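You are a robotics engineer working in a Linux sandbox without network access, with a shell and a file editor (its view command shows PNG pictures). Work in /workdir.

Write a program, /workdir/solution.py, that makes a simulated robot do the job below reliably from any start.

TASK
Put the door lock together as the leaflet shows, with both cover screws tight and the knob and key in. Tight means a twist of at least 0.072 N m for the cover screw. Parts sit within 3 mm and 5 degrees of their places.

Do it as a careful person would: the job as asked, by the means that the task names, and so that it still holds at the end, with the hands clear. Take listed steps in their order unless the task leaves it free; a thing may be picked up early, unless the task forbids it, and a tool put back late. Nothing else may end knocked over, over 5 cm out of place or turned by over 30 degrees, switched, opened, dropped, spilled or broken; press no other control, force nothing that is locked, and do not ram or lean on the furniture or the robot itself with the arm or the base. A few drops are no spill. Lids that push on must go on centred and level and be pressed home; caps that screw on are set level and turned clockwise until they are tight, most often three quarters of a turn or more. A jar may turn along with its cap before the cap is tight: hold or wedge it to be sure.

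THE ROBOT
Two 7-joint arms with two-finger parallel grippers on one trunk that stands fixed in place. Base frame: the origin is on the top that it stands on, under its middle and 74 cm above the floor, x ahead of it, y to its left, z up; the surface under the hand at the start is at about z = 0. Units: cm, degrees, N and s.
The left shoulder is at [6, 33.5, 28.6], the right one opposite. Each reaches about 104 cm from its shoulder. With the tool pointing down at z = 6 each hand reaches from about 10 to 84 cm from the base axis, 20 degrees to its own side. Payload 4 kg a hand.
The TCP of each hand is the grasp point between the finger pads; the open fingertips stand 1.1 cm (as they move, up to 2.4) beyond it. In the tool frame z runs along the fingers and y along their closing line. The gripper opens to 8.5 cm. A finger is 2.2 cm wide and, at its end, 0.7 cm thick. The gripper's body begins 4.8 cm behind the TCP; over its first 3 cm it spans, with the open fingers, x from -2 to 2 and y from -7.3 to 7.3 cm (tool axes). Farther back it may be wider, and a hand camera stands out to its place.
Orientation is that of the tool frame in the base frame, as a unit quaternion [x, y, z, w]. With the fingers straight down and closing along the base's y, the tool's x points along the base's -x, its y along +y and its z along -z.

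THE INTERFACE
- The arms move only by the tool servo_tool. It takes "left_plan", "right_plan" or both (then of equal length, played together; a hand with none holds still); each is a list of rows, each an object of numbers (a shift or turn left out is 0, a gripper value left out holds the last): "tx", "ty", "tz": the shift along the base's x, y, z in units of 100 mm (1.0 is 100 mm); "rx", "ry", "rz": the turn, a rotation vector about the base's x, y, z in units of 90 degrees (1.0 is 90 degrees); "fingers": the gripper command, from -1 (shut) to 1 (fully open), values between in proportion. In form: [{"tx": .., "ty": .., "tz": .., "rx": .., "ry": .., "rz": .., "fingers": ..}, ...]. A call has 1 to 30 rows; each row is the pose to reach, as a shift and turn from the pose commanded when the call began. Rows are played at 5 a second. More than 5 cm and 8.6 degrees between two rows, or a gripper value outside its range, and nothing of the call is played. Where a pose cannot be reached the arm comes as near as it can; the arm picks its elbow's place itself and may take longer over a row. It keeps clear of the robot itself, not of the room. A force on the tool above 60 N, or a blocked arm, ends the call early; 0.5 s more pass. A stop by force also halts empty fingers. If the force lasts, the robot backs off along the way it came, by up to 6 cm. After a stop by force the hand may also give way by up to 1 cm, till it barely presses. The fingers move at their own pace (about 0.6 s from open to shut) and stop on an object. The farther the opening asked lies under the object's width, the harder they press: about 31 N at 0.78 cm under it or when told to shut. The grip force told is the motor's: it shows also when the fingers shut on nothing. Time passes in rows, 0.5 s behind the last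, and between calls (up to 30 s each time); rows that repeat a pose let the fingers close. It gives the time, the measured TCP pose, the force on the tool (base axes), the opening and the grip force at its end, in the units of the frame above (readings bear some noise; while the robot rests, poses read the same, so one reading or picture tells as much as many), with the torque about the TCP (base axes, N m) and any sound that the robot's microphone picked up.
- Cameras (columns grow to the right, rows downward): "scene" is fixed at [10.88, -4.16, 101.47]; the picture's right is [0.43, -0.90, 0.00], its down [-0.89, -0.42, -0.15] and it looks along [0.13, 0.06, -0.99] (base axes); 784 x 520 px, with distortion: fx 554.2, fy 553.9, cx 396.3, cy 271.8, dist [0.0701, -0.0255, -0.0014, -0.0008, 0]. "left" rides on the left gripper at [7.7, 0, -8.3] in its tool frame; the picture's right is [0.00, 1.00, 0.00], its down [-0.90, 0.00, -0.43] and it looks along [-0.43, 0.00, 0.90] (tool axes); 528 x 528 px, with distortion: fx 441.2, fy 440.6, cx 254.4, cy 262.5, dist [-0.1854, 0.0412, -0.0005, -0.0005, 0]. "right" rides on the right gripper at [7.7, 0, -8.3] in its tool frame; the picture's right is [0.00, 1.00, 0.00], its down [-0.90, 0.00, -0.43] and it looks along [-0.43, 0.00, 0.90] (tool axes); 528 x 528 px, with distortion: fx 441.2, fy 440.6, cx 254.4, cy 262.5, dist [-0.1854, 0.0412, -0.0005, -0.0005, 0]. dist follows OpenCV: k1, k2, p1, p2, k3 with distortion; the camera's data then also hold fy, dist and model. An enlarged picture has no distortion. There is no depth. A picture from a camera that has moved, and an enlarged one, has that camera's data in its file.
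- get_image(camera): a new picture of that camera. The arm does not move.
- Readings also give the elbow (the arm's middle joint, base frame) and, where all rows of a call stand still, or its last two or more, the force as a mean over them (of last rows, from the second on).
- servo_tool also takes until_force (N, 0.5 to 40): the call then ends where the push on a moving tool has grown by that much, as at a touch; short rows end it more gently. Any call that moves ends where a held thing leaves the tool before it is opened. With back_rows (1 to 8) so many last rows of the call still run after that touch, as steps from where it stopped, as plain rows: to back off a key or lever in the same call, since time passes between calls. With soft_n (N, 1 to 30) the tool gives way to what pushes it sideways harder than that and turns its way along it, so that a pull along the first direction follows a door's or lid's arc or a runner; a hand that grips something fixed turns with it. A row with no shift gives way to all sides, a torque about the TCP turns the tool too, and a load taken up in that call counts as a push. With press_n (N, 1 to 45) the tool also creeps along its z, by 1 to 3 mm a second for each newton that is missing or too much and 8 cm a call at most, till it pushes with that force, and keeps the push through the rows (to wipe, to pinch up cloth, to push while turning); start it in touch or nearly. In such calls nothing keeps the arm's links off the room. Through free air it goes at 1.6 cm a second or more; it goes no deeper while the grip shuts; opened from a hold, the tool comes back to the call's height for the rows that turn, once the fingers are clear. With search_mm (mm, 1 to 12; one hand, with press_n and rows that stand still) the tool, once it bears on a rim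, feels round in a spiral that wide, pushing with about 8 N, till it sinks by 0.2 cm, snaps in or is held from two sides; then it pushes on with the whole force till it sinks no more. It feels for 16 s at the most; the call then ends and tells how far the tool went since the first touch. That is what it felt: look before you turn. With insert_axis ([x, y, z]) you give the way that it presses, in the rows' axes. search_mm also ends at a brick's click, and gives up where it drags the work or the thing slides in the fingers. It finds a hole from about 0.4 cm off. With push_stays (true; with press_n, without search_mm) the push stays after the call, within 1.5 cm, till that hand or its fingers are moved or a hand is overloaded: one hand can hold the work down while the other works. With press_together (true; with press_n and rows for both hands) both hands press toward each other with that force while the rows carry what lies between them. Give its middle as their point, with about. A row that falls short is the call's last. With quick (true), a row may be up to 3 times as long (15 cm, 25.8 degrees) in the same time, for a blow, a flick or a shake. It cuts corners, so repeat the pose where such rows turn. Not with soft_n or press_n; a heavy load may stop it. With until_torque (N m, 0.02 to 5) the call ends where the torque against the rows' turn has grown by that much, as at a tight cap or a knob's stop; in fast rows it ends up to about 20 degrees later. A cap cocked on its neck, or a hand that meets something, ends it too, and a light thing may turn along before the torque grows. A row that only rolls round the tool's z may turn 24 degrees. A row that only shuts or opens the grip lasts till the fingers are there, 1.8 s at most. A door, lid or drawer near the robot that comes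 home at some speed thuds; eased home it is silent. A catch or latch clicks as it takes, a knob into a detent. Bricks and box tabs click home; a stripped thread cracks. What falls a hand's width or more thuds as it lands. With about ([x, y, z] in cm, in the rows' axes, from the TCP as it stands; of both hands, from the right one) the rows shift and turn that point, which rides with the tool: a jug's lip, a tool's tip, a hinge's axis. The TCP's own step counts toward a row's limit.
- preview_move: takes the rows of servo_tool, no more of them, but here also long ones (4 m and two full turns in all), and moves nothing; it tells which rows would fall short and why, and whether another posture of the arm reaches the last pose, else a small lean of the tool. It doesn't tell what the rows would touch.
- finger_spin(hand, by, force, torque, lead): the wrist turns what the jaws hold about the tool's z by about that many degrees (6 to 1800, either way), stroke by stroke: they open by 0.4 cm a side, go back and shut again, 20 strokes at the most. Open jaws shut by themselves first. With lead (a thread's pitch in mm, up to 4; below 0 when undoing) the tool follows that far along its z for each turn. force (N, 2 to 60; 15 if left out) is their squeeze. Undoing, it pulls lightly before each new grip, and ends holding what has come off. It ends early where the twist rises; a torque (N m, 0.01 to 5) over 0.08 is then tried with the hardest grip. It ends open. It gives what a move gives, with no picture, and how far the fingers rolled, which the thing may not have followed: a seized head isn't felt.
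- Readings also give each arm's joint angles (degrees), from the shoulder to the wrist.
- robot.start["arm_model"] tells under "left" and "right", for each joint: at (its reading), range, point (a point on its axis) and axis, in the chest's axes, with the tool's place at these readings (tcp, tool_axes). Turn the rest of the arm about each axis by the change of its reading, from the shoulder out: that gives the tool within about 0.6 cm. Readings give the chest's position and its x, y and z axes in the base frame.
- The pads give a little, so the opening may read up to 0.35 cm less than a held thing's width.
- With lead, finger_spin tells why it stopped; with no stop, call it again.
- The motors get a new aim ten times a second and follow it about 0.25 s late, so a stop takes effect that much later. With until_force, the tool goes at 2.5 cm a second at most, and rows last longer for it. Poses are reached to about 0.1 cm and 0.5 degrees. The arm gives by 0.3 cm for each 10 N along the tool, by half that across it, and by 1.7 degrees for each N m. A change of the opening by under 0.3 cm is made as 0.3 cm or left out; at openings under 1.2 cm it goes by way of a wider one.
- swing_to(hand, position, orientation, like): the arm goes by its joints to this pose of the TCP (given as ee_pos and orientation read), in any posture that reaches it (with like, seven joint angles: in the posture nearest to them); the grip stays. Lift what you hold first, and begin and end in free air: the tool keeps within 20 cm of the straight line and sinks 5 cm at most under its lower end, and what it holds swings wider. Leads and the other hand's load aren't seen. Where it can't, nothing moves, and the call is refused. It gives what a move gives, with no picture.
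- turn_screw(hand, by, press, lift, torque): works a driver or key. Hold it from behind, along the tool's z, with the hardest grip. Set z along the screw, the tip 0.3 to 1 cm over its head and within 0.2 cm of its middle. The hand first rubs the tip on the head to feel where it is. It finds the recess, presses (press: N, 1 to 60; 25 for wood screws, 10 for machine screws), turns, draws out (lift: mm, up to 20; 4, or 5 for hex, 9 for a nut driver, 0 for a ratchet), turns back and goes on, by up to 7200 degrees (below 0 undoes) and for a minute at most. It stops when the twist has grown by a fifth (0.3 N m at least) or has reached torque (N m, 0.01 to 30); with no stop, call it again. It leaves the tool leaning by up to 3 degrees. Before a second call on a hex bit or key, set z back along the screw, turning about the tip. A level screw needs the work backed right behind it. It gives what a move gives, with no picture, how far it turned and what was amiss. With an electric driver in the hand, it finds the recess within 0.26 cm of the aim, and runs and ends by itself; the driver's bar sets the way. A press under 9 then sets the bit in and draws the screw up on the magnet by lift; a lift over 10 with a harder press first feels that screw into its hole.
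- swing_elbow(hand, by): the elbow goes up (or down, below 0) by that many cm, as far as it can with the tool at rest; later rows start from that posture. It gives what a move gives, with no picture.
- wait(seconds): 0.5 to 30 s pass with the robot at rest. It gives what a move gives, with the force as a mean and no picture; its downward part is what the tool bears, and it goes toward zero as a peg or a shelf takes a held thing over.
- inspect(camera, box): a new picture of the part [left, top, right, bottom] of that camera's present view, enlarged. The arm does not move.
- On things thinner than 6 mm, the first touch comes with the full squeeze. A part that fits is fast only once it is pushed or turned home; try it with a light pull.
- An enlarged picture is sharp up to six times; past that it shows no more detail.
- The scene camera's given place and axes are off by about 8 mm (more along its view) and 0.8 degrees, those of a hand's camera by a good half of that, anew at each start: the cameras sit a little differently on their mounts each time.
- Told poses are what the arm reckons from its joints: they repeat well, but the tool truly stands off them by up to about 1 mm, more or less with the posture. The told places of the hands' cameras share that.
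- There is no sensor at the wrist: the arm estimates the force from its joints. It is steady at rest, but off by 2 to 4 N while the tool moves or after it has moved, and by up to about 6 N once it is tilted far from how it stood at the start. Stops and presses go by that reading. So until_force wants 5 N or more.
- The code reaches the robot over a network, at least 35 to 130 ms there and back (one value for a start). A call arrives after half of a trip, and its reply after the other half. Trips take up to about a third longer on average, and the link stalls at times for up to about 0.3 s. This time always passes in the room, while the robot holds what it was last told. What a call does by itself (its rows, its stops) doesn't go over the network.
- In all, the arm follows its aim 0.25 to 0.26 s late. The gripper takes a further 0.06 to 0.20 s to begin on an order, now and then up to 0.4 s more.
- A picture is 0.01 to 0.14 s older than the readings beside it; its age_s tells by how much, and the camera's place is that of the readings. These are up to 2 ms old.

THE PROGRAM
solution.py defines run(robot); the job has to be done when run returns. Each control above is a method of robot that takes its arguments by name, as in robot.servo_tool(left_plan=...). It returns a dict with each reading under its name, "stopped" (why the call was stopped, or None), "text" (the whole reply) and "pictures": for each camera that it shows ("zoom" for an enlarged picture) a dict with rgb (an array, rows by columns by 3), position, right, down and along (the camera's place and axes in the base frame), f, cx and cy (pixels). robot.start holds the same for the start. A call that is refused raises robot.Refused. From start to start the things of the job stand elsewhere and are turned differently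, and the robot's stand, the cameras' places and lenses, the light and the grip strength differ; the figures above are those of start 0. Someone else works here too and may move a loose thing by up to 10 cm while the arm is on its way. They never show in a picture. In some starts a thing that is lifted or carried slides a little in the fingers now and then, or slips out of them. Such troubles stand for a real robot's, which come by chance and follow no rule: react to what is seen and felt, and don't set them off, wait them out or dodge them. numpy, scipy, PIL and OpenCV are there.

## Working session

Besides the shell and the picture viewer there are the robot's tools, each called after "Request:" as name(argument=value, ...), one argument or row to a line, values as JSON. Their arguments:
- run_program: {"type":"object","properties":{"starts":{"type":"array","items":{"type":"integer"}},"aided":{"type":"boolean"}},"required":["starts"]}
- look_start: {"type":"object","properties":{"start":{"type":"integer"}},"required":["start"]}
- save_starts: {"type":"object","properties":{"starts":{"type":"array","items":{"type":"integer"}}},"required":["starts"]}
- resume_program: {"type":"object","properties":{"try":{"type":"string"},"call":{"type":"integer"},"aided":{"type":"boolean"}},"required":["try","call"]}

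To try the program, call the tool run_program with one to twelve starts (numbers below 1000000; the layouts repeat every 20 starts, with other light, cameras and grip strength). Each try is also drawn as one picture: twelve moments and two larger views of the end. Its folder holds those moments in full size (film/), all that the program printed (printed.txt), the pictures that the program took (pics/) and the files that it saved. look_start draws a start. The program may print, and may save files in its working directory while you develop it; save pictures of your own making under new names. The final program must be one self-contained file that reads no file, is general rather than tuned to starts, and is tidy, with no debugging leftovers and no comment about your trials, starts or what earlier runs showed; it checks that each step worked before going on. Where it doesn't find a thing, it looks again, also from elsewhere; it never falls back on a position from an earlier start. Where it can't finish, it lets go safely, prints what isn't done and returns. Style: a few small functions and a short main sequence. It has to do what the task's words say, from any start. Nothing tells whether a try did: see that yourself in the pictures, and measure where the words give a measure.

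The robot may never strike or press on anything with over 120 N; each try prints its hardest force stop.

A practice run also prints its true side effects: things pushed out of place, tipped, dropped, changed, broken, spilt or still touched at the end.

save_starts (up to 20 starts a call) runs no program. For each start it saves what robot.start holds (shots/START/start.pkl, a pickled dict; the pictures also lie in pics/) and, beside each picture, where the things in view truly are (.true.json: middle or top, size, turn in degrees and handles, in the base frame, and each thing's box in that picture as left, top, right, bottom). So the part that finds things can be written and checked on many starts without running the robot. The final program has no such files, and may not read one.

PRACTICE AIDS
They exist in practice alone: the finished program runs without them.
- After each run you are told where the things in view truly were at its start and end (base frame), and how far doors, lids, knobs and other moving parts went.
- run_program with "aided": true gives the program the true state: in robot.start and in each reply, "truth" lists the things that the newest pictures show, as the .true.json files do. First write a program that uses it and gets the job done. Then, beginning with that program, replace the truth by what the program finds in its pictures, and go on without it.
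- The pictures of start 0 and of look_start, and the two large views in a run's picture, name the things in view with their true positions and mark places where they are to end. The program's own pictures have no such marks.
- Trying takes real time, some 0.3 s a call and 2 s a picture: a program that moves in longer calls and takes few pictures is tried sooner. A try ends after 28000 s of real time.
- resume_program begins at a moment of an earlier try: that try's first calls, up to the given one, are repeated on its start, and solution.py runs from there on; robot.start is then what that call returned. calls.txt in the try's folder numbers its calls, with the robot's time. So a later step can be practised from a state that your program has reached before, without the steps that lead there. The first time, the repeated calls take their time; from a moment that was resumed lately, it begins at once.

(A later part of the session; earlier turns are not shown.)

```bash
cd /workdir && ls && wc -l dev/[a-z]_*.py && cat build.sh && cat dev/exp11.py && cat dev/z_main.py
```

```text
__pycache__
build.sh
dev
mont.py
pics
pk.py
rect.py
resume.txt
runs
shots
sm.py
solution.py
start0
tmp
vf.py
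  195 dev/a_geom.py
  212 dev/b_vision.py
  184 dev/c_shapes.py
  186 dev/d_arm.py
  133 dev/e_parts.py
  110 dev/f_bench.py
  159 dev/g_finding.py
  103 dev/h_handling.py
  160 dev/i_moves.py
  131 dev/j_steps.py
   25 dev/z_main.py
 1598 total
#!/bin/bash
# ./build.sh [files in dev to append]  (default: the final sequence)
cd /workdir/dev
if [ $# -eq 0 ]; then cat [a-y]_*.py z_main.py > ../solution.py; else cat [a-y]_*.py "$@" > ../solution.py; fi
python3 -m py_compile ../solution.py && wc -l ../solution.py

def run(robot):
    b, done = begin(robot)
    steps = [(n.replace(' ', ''), f) for n, f in job(b)]
    if done: steps = steps[[n for n, _ in steps].index(done) + 1:]
    try:
        for n, f in steps:
            f(); save(b, n)
        print('all done')
    except (Unfinished, Dropped) as e:
        print('unfinished', n, repr(e)); log('unfinished', n, repr(e)); return
    for h in b.hands: b.park(h)


def withdraw(bench):
    """Lays down what a hand still holds, and takes both hands away from the work."""
    for hand in bench.hands:
        with contextlib.suppress(Dropped):
            if hand.load:
                hand.creep([raised(hand.pose, bench.case.pose[2, 3] - hand.load.skin[:, 2].min() - BOARD_TOP)])
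        if hand.load:
            let_go(bench, hand, hand.opening + ROOM_TO_GRIP, 5)
    for hand in bench.hands:
        bench.park(hand)


def run(robot):
    bench = Bench(robot)
    steps = job(bench)
    try:
        while steps:
            steps[0][1]()
            del steps[0]
        print("The lock is put together.")
    except (Unfinished, Dropped, robot.Refused) as trouble:
        print(f"Stopped: {trouble}. Not done: {', '.join(name for name, _ in steps)}.")
    withdraw(bench)
```

```bash
cd /workdir && cat dev/a_geom.py dev/b_vision.py dev/c_shapes.py
```

```text
import contextlib
import dataclasses
import functools
import itertools
import re

import cv2
import numpy as np
from scipy.optimize import least_squares
from scipy.spatial import ConvexHull
from scipy.spatial.transform import Rotation


# ---------------------------------------------------------------- poses (4 x 4, cm and degrees)

def pose(at=(0, 0, 0), yaw=0.0, pitch=0.0, roll=0.0):
    angles = np.radians([yaw, pitch, roll])
    (cy, cp, cr), (sy, sp, sr) = np.cos(angles), np.sin(angles)
    return np.array([[cy * cp, cy * sp * sr - sy * cr, cy * sp * cr + sy * sr, at[0]],
                     [sy * cp, sy * sp * sr + cy * cr, sy * sp * cr - cy * sr, at[1]],
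                     [-sp, cp * sr, cp * cr, at[2]], [0, 0, 0, 1]])


def shift(x=0.0, y=0.0, z=0.0):
    out = np.eye(4)
    out[:3, 3] = x, y, z
    return out


def motion(six):
    """The pose made of a shift and a rotation vector."""
    out = shift(*six[:3])
    out[:3, :3] = cv2.Rodrigues(np.radians(np.asarray(six[3:6], float)))[0]
    return out


def as_six(frame):
    return np.r_[frame[:3, 3], Rotation.from_matrix(frame[:3, :3]).as_rotvec(degrees=True)]


def inv(frame):
    return np.linalg.inv(frame)


def carry(frame, points):
    return np.asarray(points, float) @ frame[:3, :3].T + frame[:3, 3]


def heading(vector):
    return np.degrees(np.arctan2(vector[1], vector[0]))


def raised(frame, height):
    return shift(z=height) @ frame


def tilt_of(frame):
    return np.degrees(np.arccos(np.clip(frame[2, 2], -1, 1)))


def wrap(angle, period=360.0):
    return (angle + period / 2) % period - period / 2


def norm(vector):
    return np.linalg.norm(vector, axis=-1)


# ---------------------------------------------------------------- shapes

def rectangle(x0, x1, y0, y1):
    return [(x0, y0), (x1, y0), (x1, y1), (x0, y1)]


def circle(x, y, radius, sides=24):
    turn = np.linspace(0, 2 * np.pi, sides, endpoint=False)
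    return np.c_[x + radius * np.cos(turn), y + radius * np.sin(turn)]


def level(corners, z):
    return np.c_[np.asarray(corners, float), np.full(len(corners), z)]


class Shape:
    """A rigid thing: the sharp edges and round bodies that a camera sees, and the convex solids that it fills."""

    def __init__(self, spacing):
        self.spacing = spacing
        self.lines, self.tubes = np.zeros((0, 6)), np.zeros((0, 7))
        self.balls, self.solids, self.skin = [], [], np.zeros((0, 3))

    @property
    def middle(self):
        return (self.skin.min(axis=0) + self.skin.max(axis=0)) / 2

    @property
    def radius(self):
        return norm(self.skin - self.middle).max()

    def count(self, length):
        return max(1, round(length / self.spacing))

    def along(self, start, end):
        """Rows of a point and the direction, spread evenly from start to end."""
        start, way = np.array(start, float), np.subtract(end, start)
        n = self.count(norm(way))
        return np.c_[start + np.outer((np.arange(n) + 0.5) / n, way), np.tile(way / norm(way), (n, 1))]

    def line(self, start, end):
        self.lines = np.r_[self.lines, self.along(start, end)]

    def path(self, corners, z):
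        for start, end in itertools.pairwise(level(corners, z)):
            self.line(start, end)

    def loop(self, corners, z):
        self.path([*corners, corners[0]], z)

    def ring(self, x, y, radius, z):
        self.loop(circle(x, y, radius / np.cos(np.pi / 24)), z)

    def solid(self, corners):
        hull = ConvexHull(corners)
        self.solids.append((np.unique(hull.equations.round(6), axis=0), hull.min_bound, hull.max_bound))
        pairs = {tuple(sorted(pair)) for face in hull.simplices for pair in itertools.combinations(face, 2)}
        points = np.concatenate([self.skin] + [np.linspace(a, b, 2 + int(norm(b - a) / max(self.spacing, 0.5)))
                                               for a, b in hull.points[list(pairs)]])
        self.skin = points[np.unique((points / np.clip(self.spacing, 0.3, 0.5)).round(), axis=0, return_index=True)[1]]

    def slab(self, corners, z0, z1):
        self.solid(np.r_[level(corners, z0), level(corners, z1)])

    def prism(self, corners, z0, z1, solid=True):
        self.loop(corners, z0)
        self.loop(corners, z1)
        for x, y in corners:
            self.line((x, y, z0), (x, y, z1))
        if solid:
            self.slab(corners, z0, z1)

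    def tube(self, start, end, radius):
        rows = self.along(start, end)
        self.tubes = np.r_[self.tubes, np.c_[rows, np.full(len(rows), radius)]]

    def post(self, x, y, radius, z0, z1, rims=()):
        self.tube((x, y, z0), (x, y, z1), radius)
        self.slab(circle(x, y, radius, 10), z0, z1)
        for z in rims:
            self.ring(x, y, radius, z)

    def ball(self, centre, radii):
        self.balls.append((np.array(centre, float), np.array(radii, float)))
        rings = [level(circle(0, 0, np.cos(up), 10), np.sin(up)) for up in np.radians([-75, -35, 0, 35, 75])]
        self.solid(centre + np.concatenate(rings) * radii)

    def all_edges(self, eye):
        """Points and directions of the sharp edges and of the round bodies' outlines from an eye, hidden or not."""
        rows = [self.lines]
        centre, axis, radius = self.tubes[:, :3], self.tubes[:, 3:6], self.tubes[:, 6:]
        side = np.cross(axis, eye - centre)
        far = np.maximum(norm(side)[:, None], radius)
        for sign in (-1, 1):
            out = radius / far * np.cross(side, axis) + sign * np.sqrt(1 - (radius / far) ** 2) * side
            rows.append(np.c_[centre + radius / far * out, axis])
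        for centre, radii in self.balls:
            toward = (eye - centre) / radii
            first = np.cross(toward, (0.6, 0.8, 0.0))
            axes = np.array([first, np.cross(toward, first)])
            axes *= np.sqrt(1 - norm(toward) ** -2) / norm(axes)[:, None]
            rim = circle(0, 0, 1, 100)
            rows.append(np.c_[centre + radii * (toward / (toward @ toward) + rim @ axes),
                              (rim[:, ::-1] * (-1, 1)) @ axes * radii / radii.max()])
        rows = np.concatenate(rows)
        return rows[:, :3], rows[:, 3:]

    def solids_near(self, points, margin):
        low, high = points.min(axis=0, initial=1e6) - margin, points.max(axis=0, initial=-1e6) + margin
        return [planes for planes, start, end in self.solids if (start < high).all() and (end > low).all()]

    def hides(self, points, eye, margin=-0.015):
        """Which of the points lie behind one of the solids."""
        hidden = np.zeros(len(points), bool)
        for planes in self.solids_near(np.r_[points, [eye]], margin):
            outside = points @ planes[:, :3].T + planes[:, 3] - margin
            rate = (eye - points) @ planes[:, :3].T
            cut = -outside / np.where(np.abs(rate) < 1e-9, 1e-9, rate)
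            enter = np.where(rate < -1e-9, cut, 0).max(axis=1)
            leave = np.where(rate >= -1e-9, cut, 1).min(axis=1)
            hidden |= np.maximum(enter, 0) < np.minimum(leave, 1)
        return hidden

    def distance(self, points, limit):
        """How near the points come to the solids, told up to the limit."""
        return min([limit] + [(points @ planes[:, :3].T + planes[:, 3]).max(axis=1).min()
                              for planes in self.solids_near(points, limit)])


# ---------------------------------------------------------------- seeing

def in_sight(points, eye, screens, shape):
    """The numbers of those points (base frame) of a shape that no other of the screens hides from the eye."""
    keep = np.arange(len(points))
    for screen, place, margin in screens:
        if screen is not shape:
            keep = keep[~screen.hides(carry(inv(place), points[keep]), carry(inv(place), eye), margin)]
    return keep


class View:
    """One picture, with its camera and the things known to stand in the way."""

    def __init__(self, picture, mount=np.eye(4), screens=()):
        self.picture, self.mount, self.screens = picture, mount, list(screens)
        self.told = np.eye(4)
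        self.told[:3] = np.c_[picture["right"], picture["down"], picture["along"], picture["position"]]
        self.focal = np.array([picture["f"], picture.get("fy", picture["f"])])
        self.centre = np.array([picture["cx"], picture["cy"]])
        self.lens = picture.get("dist")
        self.rgb = picture["rgb"]
        self.size = np.array(self.rgb.shape[1::-1])
        smooth = cv2.GaussianBlur(self.rgb.astype(np.float32), (0, 0), 0.9)
        self.slopes = [cv2.Sobel(smooth, cv2.CV_32F, *d, ksize=3, scale=1 / 8) for d in ((1, 0), (0, 1))]
        self.noise = float(np.median(norm(self.slopes[0])))
        self.by_direction = None

    @property
    def camera(self):
        return self.told @ self.mount

    def pixels(self, points, frame=np.eye(4)):
        return self.project(carry(inv(self.camera) @ frame, points))

    def project(self, points):
        flat = points[..., :2] / np.maximum(points[..., 2:], 0.1)
        if self.lens is not None:
            k1, k2, p1, p2, _ = self.lens
            x, y = flat[..., 0], flat[..., 1]
            r2 = np.minimum(x * x + y * y, 1.2)
            grow = 1 + k1 * r2 + k2 * r2 * r2
            flat = np.stack([x * grow + 2 * p1 * x * y + p2 * (r2 + 2 * x * x),
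                             y * grow + 2 * p2 * x * y + p1 * (r2 + 2 * y * y)], axis=-1)
        return flat * self.focal + self.centre

    def scale(self, point):
        """Pixels to a cm at this point."""
        return self.focal[0] / max(carry(inv(self.camera), point)[2], 1.0)

    def shows(self, pixels, border=3):
        return ((pixels > border) & (pixels < self.size - 1 - border)).all(axis=-1)

    def edges(self, shape, frame, whole=False):
        """The shape's visible edge points (own frame), their pixels, their normals and their numbers."""
        eye = carry(inv(frame), self.camera[:3, 3])
        points, tangents = shape.all_edges(eye)
        at = self.pixels(points, frame)
        along = self.pixels(points + 0.01 * tangents, frame) - at
        keep = np.flatnonzero((whole | self.shows(at)) & (norm(along) > 0.003 * self.scale(frame[:3, 3])))
        keep = keep[~shape.hides(points[keep], eye)]
        if not whole:
            keep = keep[in_sight(carry(frame, points[keep]), self.camera[:3, 3], self.screens, shape)]
        along = along[keep] / norm(along[keep])[:, None]
        return points[keep], at[keep], np.c_[-along[:, 1], along[:, 0]], keep

    def strength(self, slope):
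        slope = np.maximum(slope - 1.5 * self.noise, 0)
        return slope / (slope + 4.0)

    def nearest_edges(self, at, normals, reach):
        """For each pixel the offset along its normal to the best edge within reach, and that edge's strength."""
        if not len(at):
            return np.zeros(0), np.zeros(0)
        offsets = np.arange(-np.ceil(reach) - 1, np.ceil(reach) + 1.1, 0.5)
        grid = (at[:, None] + offsets[:, None] * normals[:, None]).astype(np.float32)
        gx, gy = (cv2.remap(g, grid, None, cv2.INTER_CUBIC) for g in self.slopes)
        nx, ny = normals[:, 0, None, None], normals[:, 1, None, None]
        across, along = norm(gx * nx + gy * ny), norm(gy * nx - gx * ny)
        left, middle, right = across[:, :-2], across[:, 1:-1], across[:, 2:]
        worth = self.strength(middle - 1.5 * along[:, 1:-1]) * (middle >= left) * (middle > right)
        best = (worth * np.exp(-1.5 * (offsets[1:-1] / reach) ** 2)).argmax(axis=1)
        left, middle, right, worth = (a[np.arange(len(at)), best] for a in (left, middle, right, worth))
        fine = np.clip(0.25 * (right - left) / np.maximum(2 * middle - left - right, 1e-6), -0.25, 0.25)
        return offsets[1 + best] + fine, worth

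    def direction_maps(self):
        """Edge strength in each of twelve directions."""
        if self.by_direction is None:
            gx, gy = self.slopes
            xx, xy, yy = (gx * gx).sum(2), (gx * gy).sum(2), (gy * gy).sum(2)
            double = np.arctan2(2 * xy, xx - yy)
            strength = self.strength(np.sqrt(np.hypot(xx - yy, 2 * xy)))
            self.by_direction = [strength * np.exp(4 * (np.cos(double - k * np.pi / 6) - 1)).astype(np.float32)
                                 for k in range(12)]
        return self.by_direction


def balance(normals):
    """Weights for edge points that keep the most common direction from outvoting the others."""
    double = (normals @ (1, 1j)) ** 2
    weights = np.exp(3 * np.outer(double, double[::len(double) // 60 + 1].conj()).real).sum(axis=1) ** -0.6
    return weights / weights.sum()


def level_grid(middle, cells, cell):
    steps = cell * np.arange(-cells, cells + 1)
    return np.stack(np.broadcast_arrays(middle[0] + steps[:, None], middle[1] + steps, middle[2]), axis=-1)


def edge_scores(shape, view, frames, cells, cell):
    """How well the picture's edges fit the shape at each of the frames, for each level shift."""
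    middle, eye = carry(frames[0], shape.middle), view.camera[:3, 3]
    outlines = [view.edges(shape, frame, whole=cells * cell > 3) for frame in frames]
    scores = np.zeros((len(frames), 2 * cells + 1, 2 * cells + 1), np.float32)
    if min(len(points) for points, *_ in outlines) < 8:
        return scores
    middle[2], patterns = np.median(carry(frames[0], outlines[0][0])[:, 2]), []
    for frame, (points, _, normals, _) in zip(frames, outlines):
        some = np.linspace(0, len(points) - 1, min(len(points), 120)).astype(int)
        rays = carry(frame, points[some]) - eye
        flat = (eye - middle + rays * (middle[2] - eye[2]) / rays[:, 2:])[:, :2]
        patterns.append(((flat / cell).round().astype(int), normals[some]))
    rim = max(np.abs(spots).max() for spots, _ in patterns)
    grid = view.pixels(level_grid(middle, cells + rim, cell)).astype(np.float32)
    spread = np.ones((2 * round(0.6 * cell * view.scale(middle)) + 1,) * 2, np.uint8)
    maps = np.array([cv2.remap(cv2.dilate(m, spread), grid, None, cv2.INTER_LINEAR) for m in view.direction_maps()])
    maps -= 0.8 * maps.mean(axis=0)
    for score, (spots, normals) in zip(scores, patterns):
        ways = (heading(normals.T) / 15).round().astype(int) % 12
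        for (i, j), way, weight in zip(spots + rim, ways, np.float32(balance(normals))):
            score += weight * maps[way, i:i + len(score), j:j + len(score)]
    return scores


def colour_scores(shape, view, frames, cells, cell):
    """How well a small steel shape stands out from the ground at each of the frames, for each level shift."""
    middle, eye, rim = carry(frames[0], shape.middle), view.camera[:3, 3], int((shape.radius + 0.6) / cell)
    pixels, patch = view.pixels(level_grid(middle, cells + rim, cell)), level_grid(middle, rim, cell)
    sharp = cv2.blur(view.rgb, (max(1, round(cell * view.scale(middle))) | 1,) * 2)
    rgb = cv2.remap(sharp, pixels.astype(np.float32), None, cv2.INTER_LINEAR, borderMode=cv2.BORDER_REPLICATE)
    light = rgb.mean(axis=2, keepdims=True) + 15
    tint = np.uint8(np.dstack([rgb / light * 100, 8 * np.log(light)]).clip(0, 255))
    odd = norm(np.float32(tint) - cv2.medianBlur(tint, round(2 / cell) | 1)) ** 2
    grey = np.clip((60 - (np.float32(tint[..., 0]) - tint[..., 2])) / 25, 0, 1)
    odd, scores = grey * odd / (odd + 60), []
    for frame in frames:
        inside, close, around = (shape.hides(carry(inv(frame), patch.reshape(-1, 3)), carry(inv(frame), eye), margin)
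                                 .reshape(patch.shape[:2]) for margin in (-0.03, 0.1, 0.5))
        ring = around & ~close
        scores.append(cv2.filter2D(odd, -1, np.float32(inside / inside.sum() - 1.3 * ring / ring.sum())))
    return (np.array(scores) * view.shows(pixels))[:, rim:-rim, rim:-rim]


def search(shape, view, start, radius, turns, cell, count=1, scoring=edge_scores):
    """The best places of a shape when it is shifted level from start and turned about its middle: (score, pose)."""
    middle, cells = carry(start, shape.middle), int(np.ceil(radius / cell))
    frames = [pose(middle, turn) @ shift(*-middle) @ start for turn in turns]
    scores, found, gap = scoring(shape, view, frames, cells, cell), [], round(1 / cell)
    for _ in range(count):
        k, i, j = np.unravel_index(scores.argmax(), scores.shape)
        found.append((scores[k, i, j], shift(cell * (i - cells), cell * (j - cells)) @ frames[k]))
        scores[:, max(0, i - gap):i + gap + 1, max(0, j - gap):j + gap + 1] = -1
    return found


def refine(shape, view, frame, doubt, reach=0.2, pivot=None):
    """Moves a shape onto the edges in the picture; doubt is the spread to expect of its shift and turn about the
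    pivot. Returns the pose and the share of the visible edges that it meets."""
    pivot = shift(*carry(frame, shape.middle)) if pivot is None else pivot
    from_pivot, values, doubt = inv(pivot) @ frame, np.zeros(6), np.array(doubt, float)
    scale = view.scale(pivot[:3, 3])
    for span in np.maximum(np.geomspace(reach, 0.03, 9) * scale, 1.5):
        frame, *nudged = (pivot @ motion(values + nudge) @ from_pivot for nudge in 1e-3 * np.eye(7, 6, -1))
        points, at, normals, _ = view.edges(shape, frame)
        if len(points) < 12:
            return frame, 0.0
        offsets, worth = view.nearest_edges(at, normals, span)
        rates = 1e3 * np.array([((view.pixels(points, other) - at) * normals).sum(axis=1) for other in nudged])
        weights = balance(normals)
        pull = rates * 60 * weights * worth / (1 + (offsets / (0.35 * span)) ** 2) ** 2 / (0.33 * span) ** 2
        values += np.linalg.solve(pull @ rates.T + np.diag(doubt ** -2), pull @ offsets - values / doubt ** 2)
    met = (worth > 0.2) & (np.abs(offsets) < max(0.04 * scale, 1.0))
    return pivot @ motion(values) @ from_pivot, weights[met].sum() * min(1, len(points) / max(25, 0.12 * len(shape.lines)))


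def best_fit(fits):
    return max(fits, key=lambda fit: fit[1])


def locate(shape, view, starts, radius, turns, doubt):
    """Searches around each of the starts and refines what it finds: the best pose and its share."""
    cell = min(0.1, shape.radius / 25)
    found = [search(shape, view, start, radius, turns, cell)[0][1] for start in starts]
    return best_fit(refine(shape, view, frame, doubt, max(2 * cell, 0.1)) for frame in found)


def rock(shape, view, fit, doubt):
    """Tries to better a poor fit with the shape tipped each way, and nearer to or farther from the camera."""
    for size in (1.0, 0.5):
        frame, share = fit
        if not 0.25 < share < 0.75:
            break
        middle = carry(frame, shape.middle)
        ray = (middle - view.camera[:3, 3]) / norm(middle - view.camera[:3, 3])
        starts = [shift(*(middle + size * depth * ray)) @ motion([0, 0, 0, *(size * tip @ frame[:3, :2].T)])
                  @ shift(*-middle) @ frame
                  for depth, tip in itertools.product((-0.8, 0, 0.8), 12 * np.r_[np.eye(2), -np.eye(2), [(0, 0)]])]
        fit = best_fit([fit, locate(shape, view, starts, 0.8, [0], doubt)])
    return fit


# ---------------------------------------------------------------- the lock (z up; the bolts come out toward +y)

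FLOOR, RIM, PIN_TOP, PLATE = 0.4, 2.3, 2.9, 0.25
PIVOT, CORNER_PIN, HUB, KEYHOLE = (-2.4, 0.0), (4.2, -6.2), (2.4, -2.7), (0.3, 1.8)
SCREW_HOLES = [(0.0, 4.5), (-3.0, -5.8)]
BOARD_TOP = 1.0
DRIVER_HOME = shift(13, -25, 0.6)


def case_shape():
    shape = Shape(0.25)
    wall = [(-5.5, -7.5), (5.5, -7.5), (5.5, 7.5), (3.38, 7.5), (3.38, 7.21), (5.21, 7.21), (5.21, -7.21),
            (-5.21, -7.21), (-5.21, 7.21), (-3.78, 7.21), (-3.78, 7.5), (-5.5, 7.5)]
    shape.loop(wall, RIM)
    shape.path(wall[3:11], FLOOR)
    for x, y in wall:
        shape.line((x, y, FLOOR), (x, y, RIM))
    shape.prism(rectangle(-1.03, 1.43, 7.21, 7.5), FLOOR, RIM)
    for sides in [(-5.5, -5.21, -7.5, 7.5), (5.21, 5.5, -7.5, 7.5), (-5.5, 5.5, -7.5, -7.21),
                  (-5.5, -3.78, 7.21, 7.5), (3.38, 5.5, 7.21, 7.5)]:
        shape.slab(rectangle(*sides), 0, RIM)
    shape.slab(rectangle(-5.5, 5.5, -7.5, 7.5), 0, FLOOR)
    shape.ring(*HUB, 0.76, FLOOR)
    shape.ring(*KEYHOLE, 0.38, FLOOR)
    for hole in SCREW_HOLES:
        shape.post(*hole, 0.59, FLOOR, RIM, rims=[RIM])
        shape.ring(*hole, 0.265, RIM)
    for pin in (PIVOT, CORNER_PIN):
        shape.post(*pin, 0.25, FLOOR, PIN_TOP - 0.1)
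        shape.ring(*pin, 0.155, PIN_TOP)
    for x in (1.42, 2.87):
        shape.prism(rectangle(x, x + 0.51, 2.95, 3.7), FLOOR, 1.65)
    return shape


def bolt_shape():
    shape = Shape(0.15)
    shape.prism(rectangle(-0.99, 0.99, -0.99, 6.3), 0, 0.3)
    shape.prism(rectangle(-1.29, 1.29, 6.3, 9.2), 0, 1.68)
    shape.ring(0, 0, 0.325, 0.3)
    shape.post(0, 3, 0.2, 0.3, 1.5, rims=[1.5])
    return shape


def lever_shape():
    shape = Shape(0.12)
    side = np.r_[circle(0.364, -0.5, 0.4), [(1.1, 1.4)], circle(0.7, 3.8, 0.4)]
    corners = np.r_[side, side * (-1, 1)]
    outline = corners[ConvexHull(corners).vertices]
    shape.loop(outline, 0)
    shape.loop(outline, 0.3)
    shape.slab(outline, 0, 0.3)
    shape.ring(0, 0, 0.3, 0.3)
    shape.loop(rectangle(-0.5, 0.5, 2.4, 3.6), 0.3)
    return shape


def follower_shape():
    shape = Shape(0.08)
    shape.post(0, 0, 0.7, 0, 0.35, rims=[0])
    shape.post(0, 0, 0.9, 0.35, 2.15, rims=[0.35, 2.15])
    shape.post(0, 0, 0.7, 2.15, 2.45, rims=[2.15, 2.45])
    shape.loop(rectangle(-0.435, 0.435, -0.435, 0.435), 2.45)
    for x in (-1.16, 0.66):
        shape.prism(rectangle(x, x + 0.5, -0.94, -0.31), 0.35, 1.05)
    return shape


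def latch_shape():
    shape = Shape(0.15)
    shape.prism(rectangle(-1.86, 1.86, -2.37, 2.37), 0, 0.98, solid=False)
    shape.prism(rectangle(-1.34, 1.34, -1.82, 1.82), 0, 0.98, solid=False)
    for sides in [(-1.86, -1.34, -2.37, 2.37), (1.34, 1.86, -2.37, 2.37),
                  (-1.86, 1.86, -2.37, -1.82), (-1.86, 1.86, 1.82, 2.37)]:
        shape.slab(rectangle(*sides), 0, 0.98)
    shape.tube((0, 2.37, 0.62), (0, 5.6, 0.62), 0.34)
    shape.slab(rectangle(-0.23, 0.23, 2.37, 5.7), 0.39, 0.85)
    shape.slab(rectangle(-0.5, 0.5, 5.8, 8.2), 0.1, 1.15)
    shape.prism([(-0.85, 8.2), (0.85, 8.2), (0.85, 9.56), (-0.56, 11), (-0.85, 11)], 0, 1.7)
    return shape


def cover_shape():
    shape = Shape(0.2)
    shape.prism(rectangle(-5.5, 5.5, -7.5, 7.5), 0, PLATE)
    for hole in (*SCREW_HOLES, PIVOT, CORNER_PIN):
        shape.ring(*hole, 0.3, PLATE)
    shape.post(*HUB, 1.29, PLATE, 1.37, rims=[PLATE, 1.37])
    shape.ring(*HUB, 0.73, 1.37)
    x, y = KEYHOLE
    shape.loop([*np.roll(circle(x, y, 0.345), 9, axis=0)[:19], (x - 1.18, y + 0.21), (x - 1.18, y - 0.21)], PLATE)
    return shape


def screw_shape():
    shape = Shape(0.06)
    shape.ring(0, 0, 0.165, 0)
    shape.post(0, 0, 0.235, 0.125, 1.8, rims=[0.125])
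    shape.post(0, 0, 0.425, 1.8, 2.1, rims=[1.8])
    shape.ring(0, 0, 0.36, 2.2)
    shape.slab(circle(0, 0, 0.36, 10), 2.1, 2.2)
    shape.slab(circle(0, 0, 0.165, 10), 0, 0.125)
    return shape


def knob_shape():
    shape = Shape(0.12)
    shape.prism(rectangle(-0.4, 0.4, -0.4, 0.4), 0, 3.26)
    shape.post(0, 0, 1.1, 3.26, 3.6, rims=[3.26])
    shape.slab(circle(0, 0, 0.8, 10), 3.6, 4.4)
    shape.ball((0, 0, 6), (2.4, 2.4, 1.7))
    return shape


def spindle_shape():
    """The end of the knob's square spindle, as far as the hand that holds the knob sees it."""
    shape, corners = Shape(0.04), rectangle(-0.4, 0.4, -0.4, 0.4)
    shape.loop(corners, 0)
    for x, y in corners:
        shape.line((x, y, 0), (x, y, 1))
    shape.slab(corners, 0, 1.5)
    return shape


def key_shape():
    shape = Shape(0.1)
    shape.post(0, 0, 0.3, 0, 4.9, rims=[0])
    shape.post(0, 0, 0.46, 2.5, 2.8, rims=[2.5, 2.8])
    bow = [(x, 0, z) for x, z in circle(0, 6.05, 1.05)]
    for start, end in itertools.pairwise(bow + bow[:1]):
        shape.tube(start, end, 0.21)
        shape.solid(np.r_[np.add(start, 0.18 * np.eye(3)), np.subtract(end, 0.18 * np.eye(3))])
    return shape


def driver_shape():
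    """The electric driver, with the tip of its bit at the origin."""
    shape = Shape(0.2)
    corners = rectangle(-1.42, 1.42, -1.42, 1.42)
    for corner, following in itertools.pairwise(corners + corners[:1]):
        shape.tube((*corner, 11.85), (*corner, 21.32), 0.68)
        for z in (11.85, 21.32):
            shape.tube((*corner, z), (*following, z), 0.68)
    waist = rectangle(-2.07, 2.07, -1.42, 1.42) + rectangle(-1.42, 1.42, -2.07, 2.07)
    shape.solid(np.r_[level(corners, 11.25), level(waist, 11.85), level(waist, 21.32), level(corners, 21.98)])
    shape.loop(rectangle(-0.52, 0.52, -0.125, 0.125), 22)
    shape.loop(rectangle(-0.125, 0.125, -0.52, 0.52), 22)
    shape.post(0, 0, 1.4, 8.6, 11.2)
    shape.loop(rectangle(-3.05, 2.1, -0.39, 0.39), 9.8)
    shape.slab(rectangle(-3.05, 2.1, -0.39, 0.39), 9.8, 10.6)
    shape.post(0, 0, 0.3, 0.6, 8.6, rims=[0.6])
    shape.slab(circle(0, 0, 0.1, 4), 0, 0.6)
    return shape


def board_shape():
    """The table and the board around the case, with its chocks, rests and holders and the spare screwdriver."""
    shape = Shape(1.5)
    blocks = [(-13.5, 18.5, -42, 42, 0), (-6.75, -5.55, -4, 4, 1), (5.55, 6.75, -4, 4, 1), (-3, 3, -8.75, -7.55, 1),
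              (-0.7, 1.1, 7.55, 8.75, 1), (11.5, 15.5, -6.5, -2.5, 3.5), (11.85, 15.06, 2.5, 5.5, 2.7),
              (9.5, 16.5, -30.25, -19.75, 7), (3.9, 6.1, -19.1, -16.9, 1.26), (3.9, 6.1, -14.6, -12.4, 1.26),
              (-11, -1, -26.5, -12.5, 1.2), (6.1, 6.9, 18.6, 19.4, 0.7), (-11.5, 0, -36.7, -33.3, 3.2),
              (0, 10.2, -35.4, -34.6, 1.6), (-40, 40, -60, 60, -1)]
    blocks += [(x - 0.6, x + 0.6, 29.9, 35.5, 0.8) for x in (-8, -1.8, 4.4)]
    for *sides, top in blocks:
        shape.slab(rectangle(*sides), -3, top)
    return shape


def leaflet_shape():
    """The room that the leaflet on its stand may take up behind the board."""
    shape = Shape(1.5)
    shape.solid(np.r_[level(rectangle(19.7, 40, -23, 23), -1), level(rectangle(38, 40, -23, 23), 26)])
    return shape


def stand_shape():
    """The robot's camera post and the feet of its arms."""
    shape = Shape(1.5)
    for x, y in ((0, 0), (6, 33.5), (6, -33.5)):
        shape.slab(circle(x, y, 5.5, 10), 0, 30)
    return shape
```

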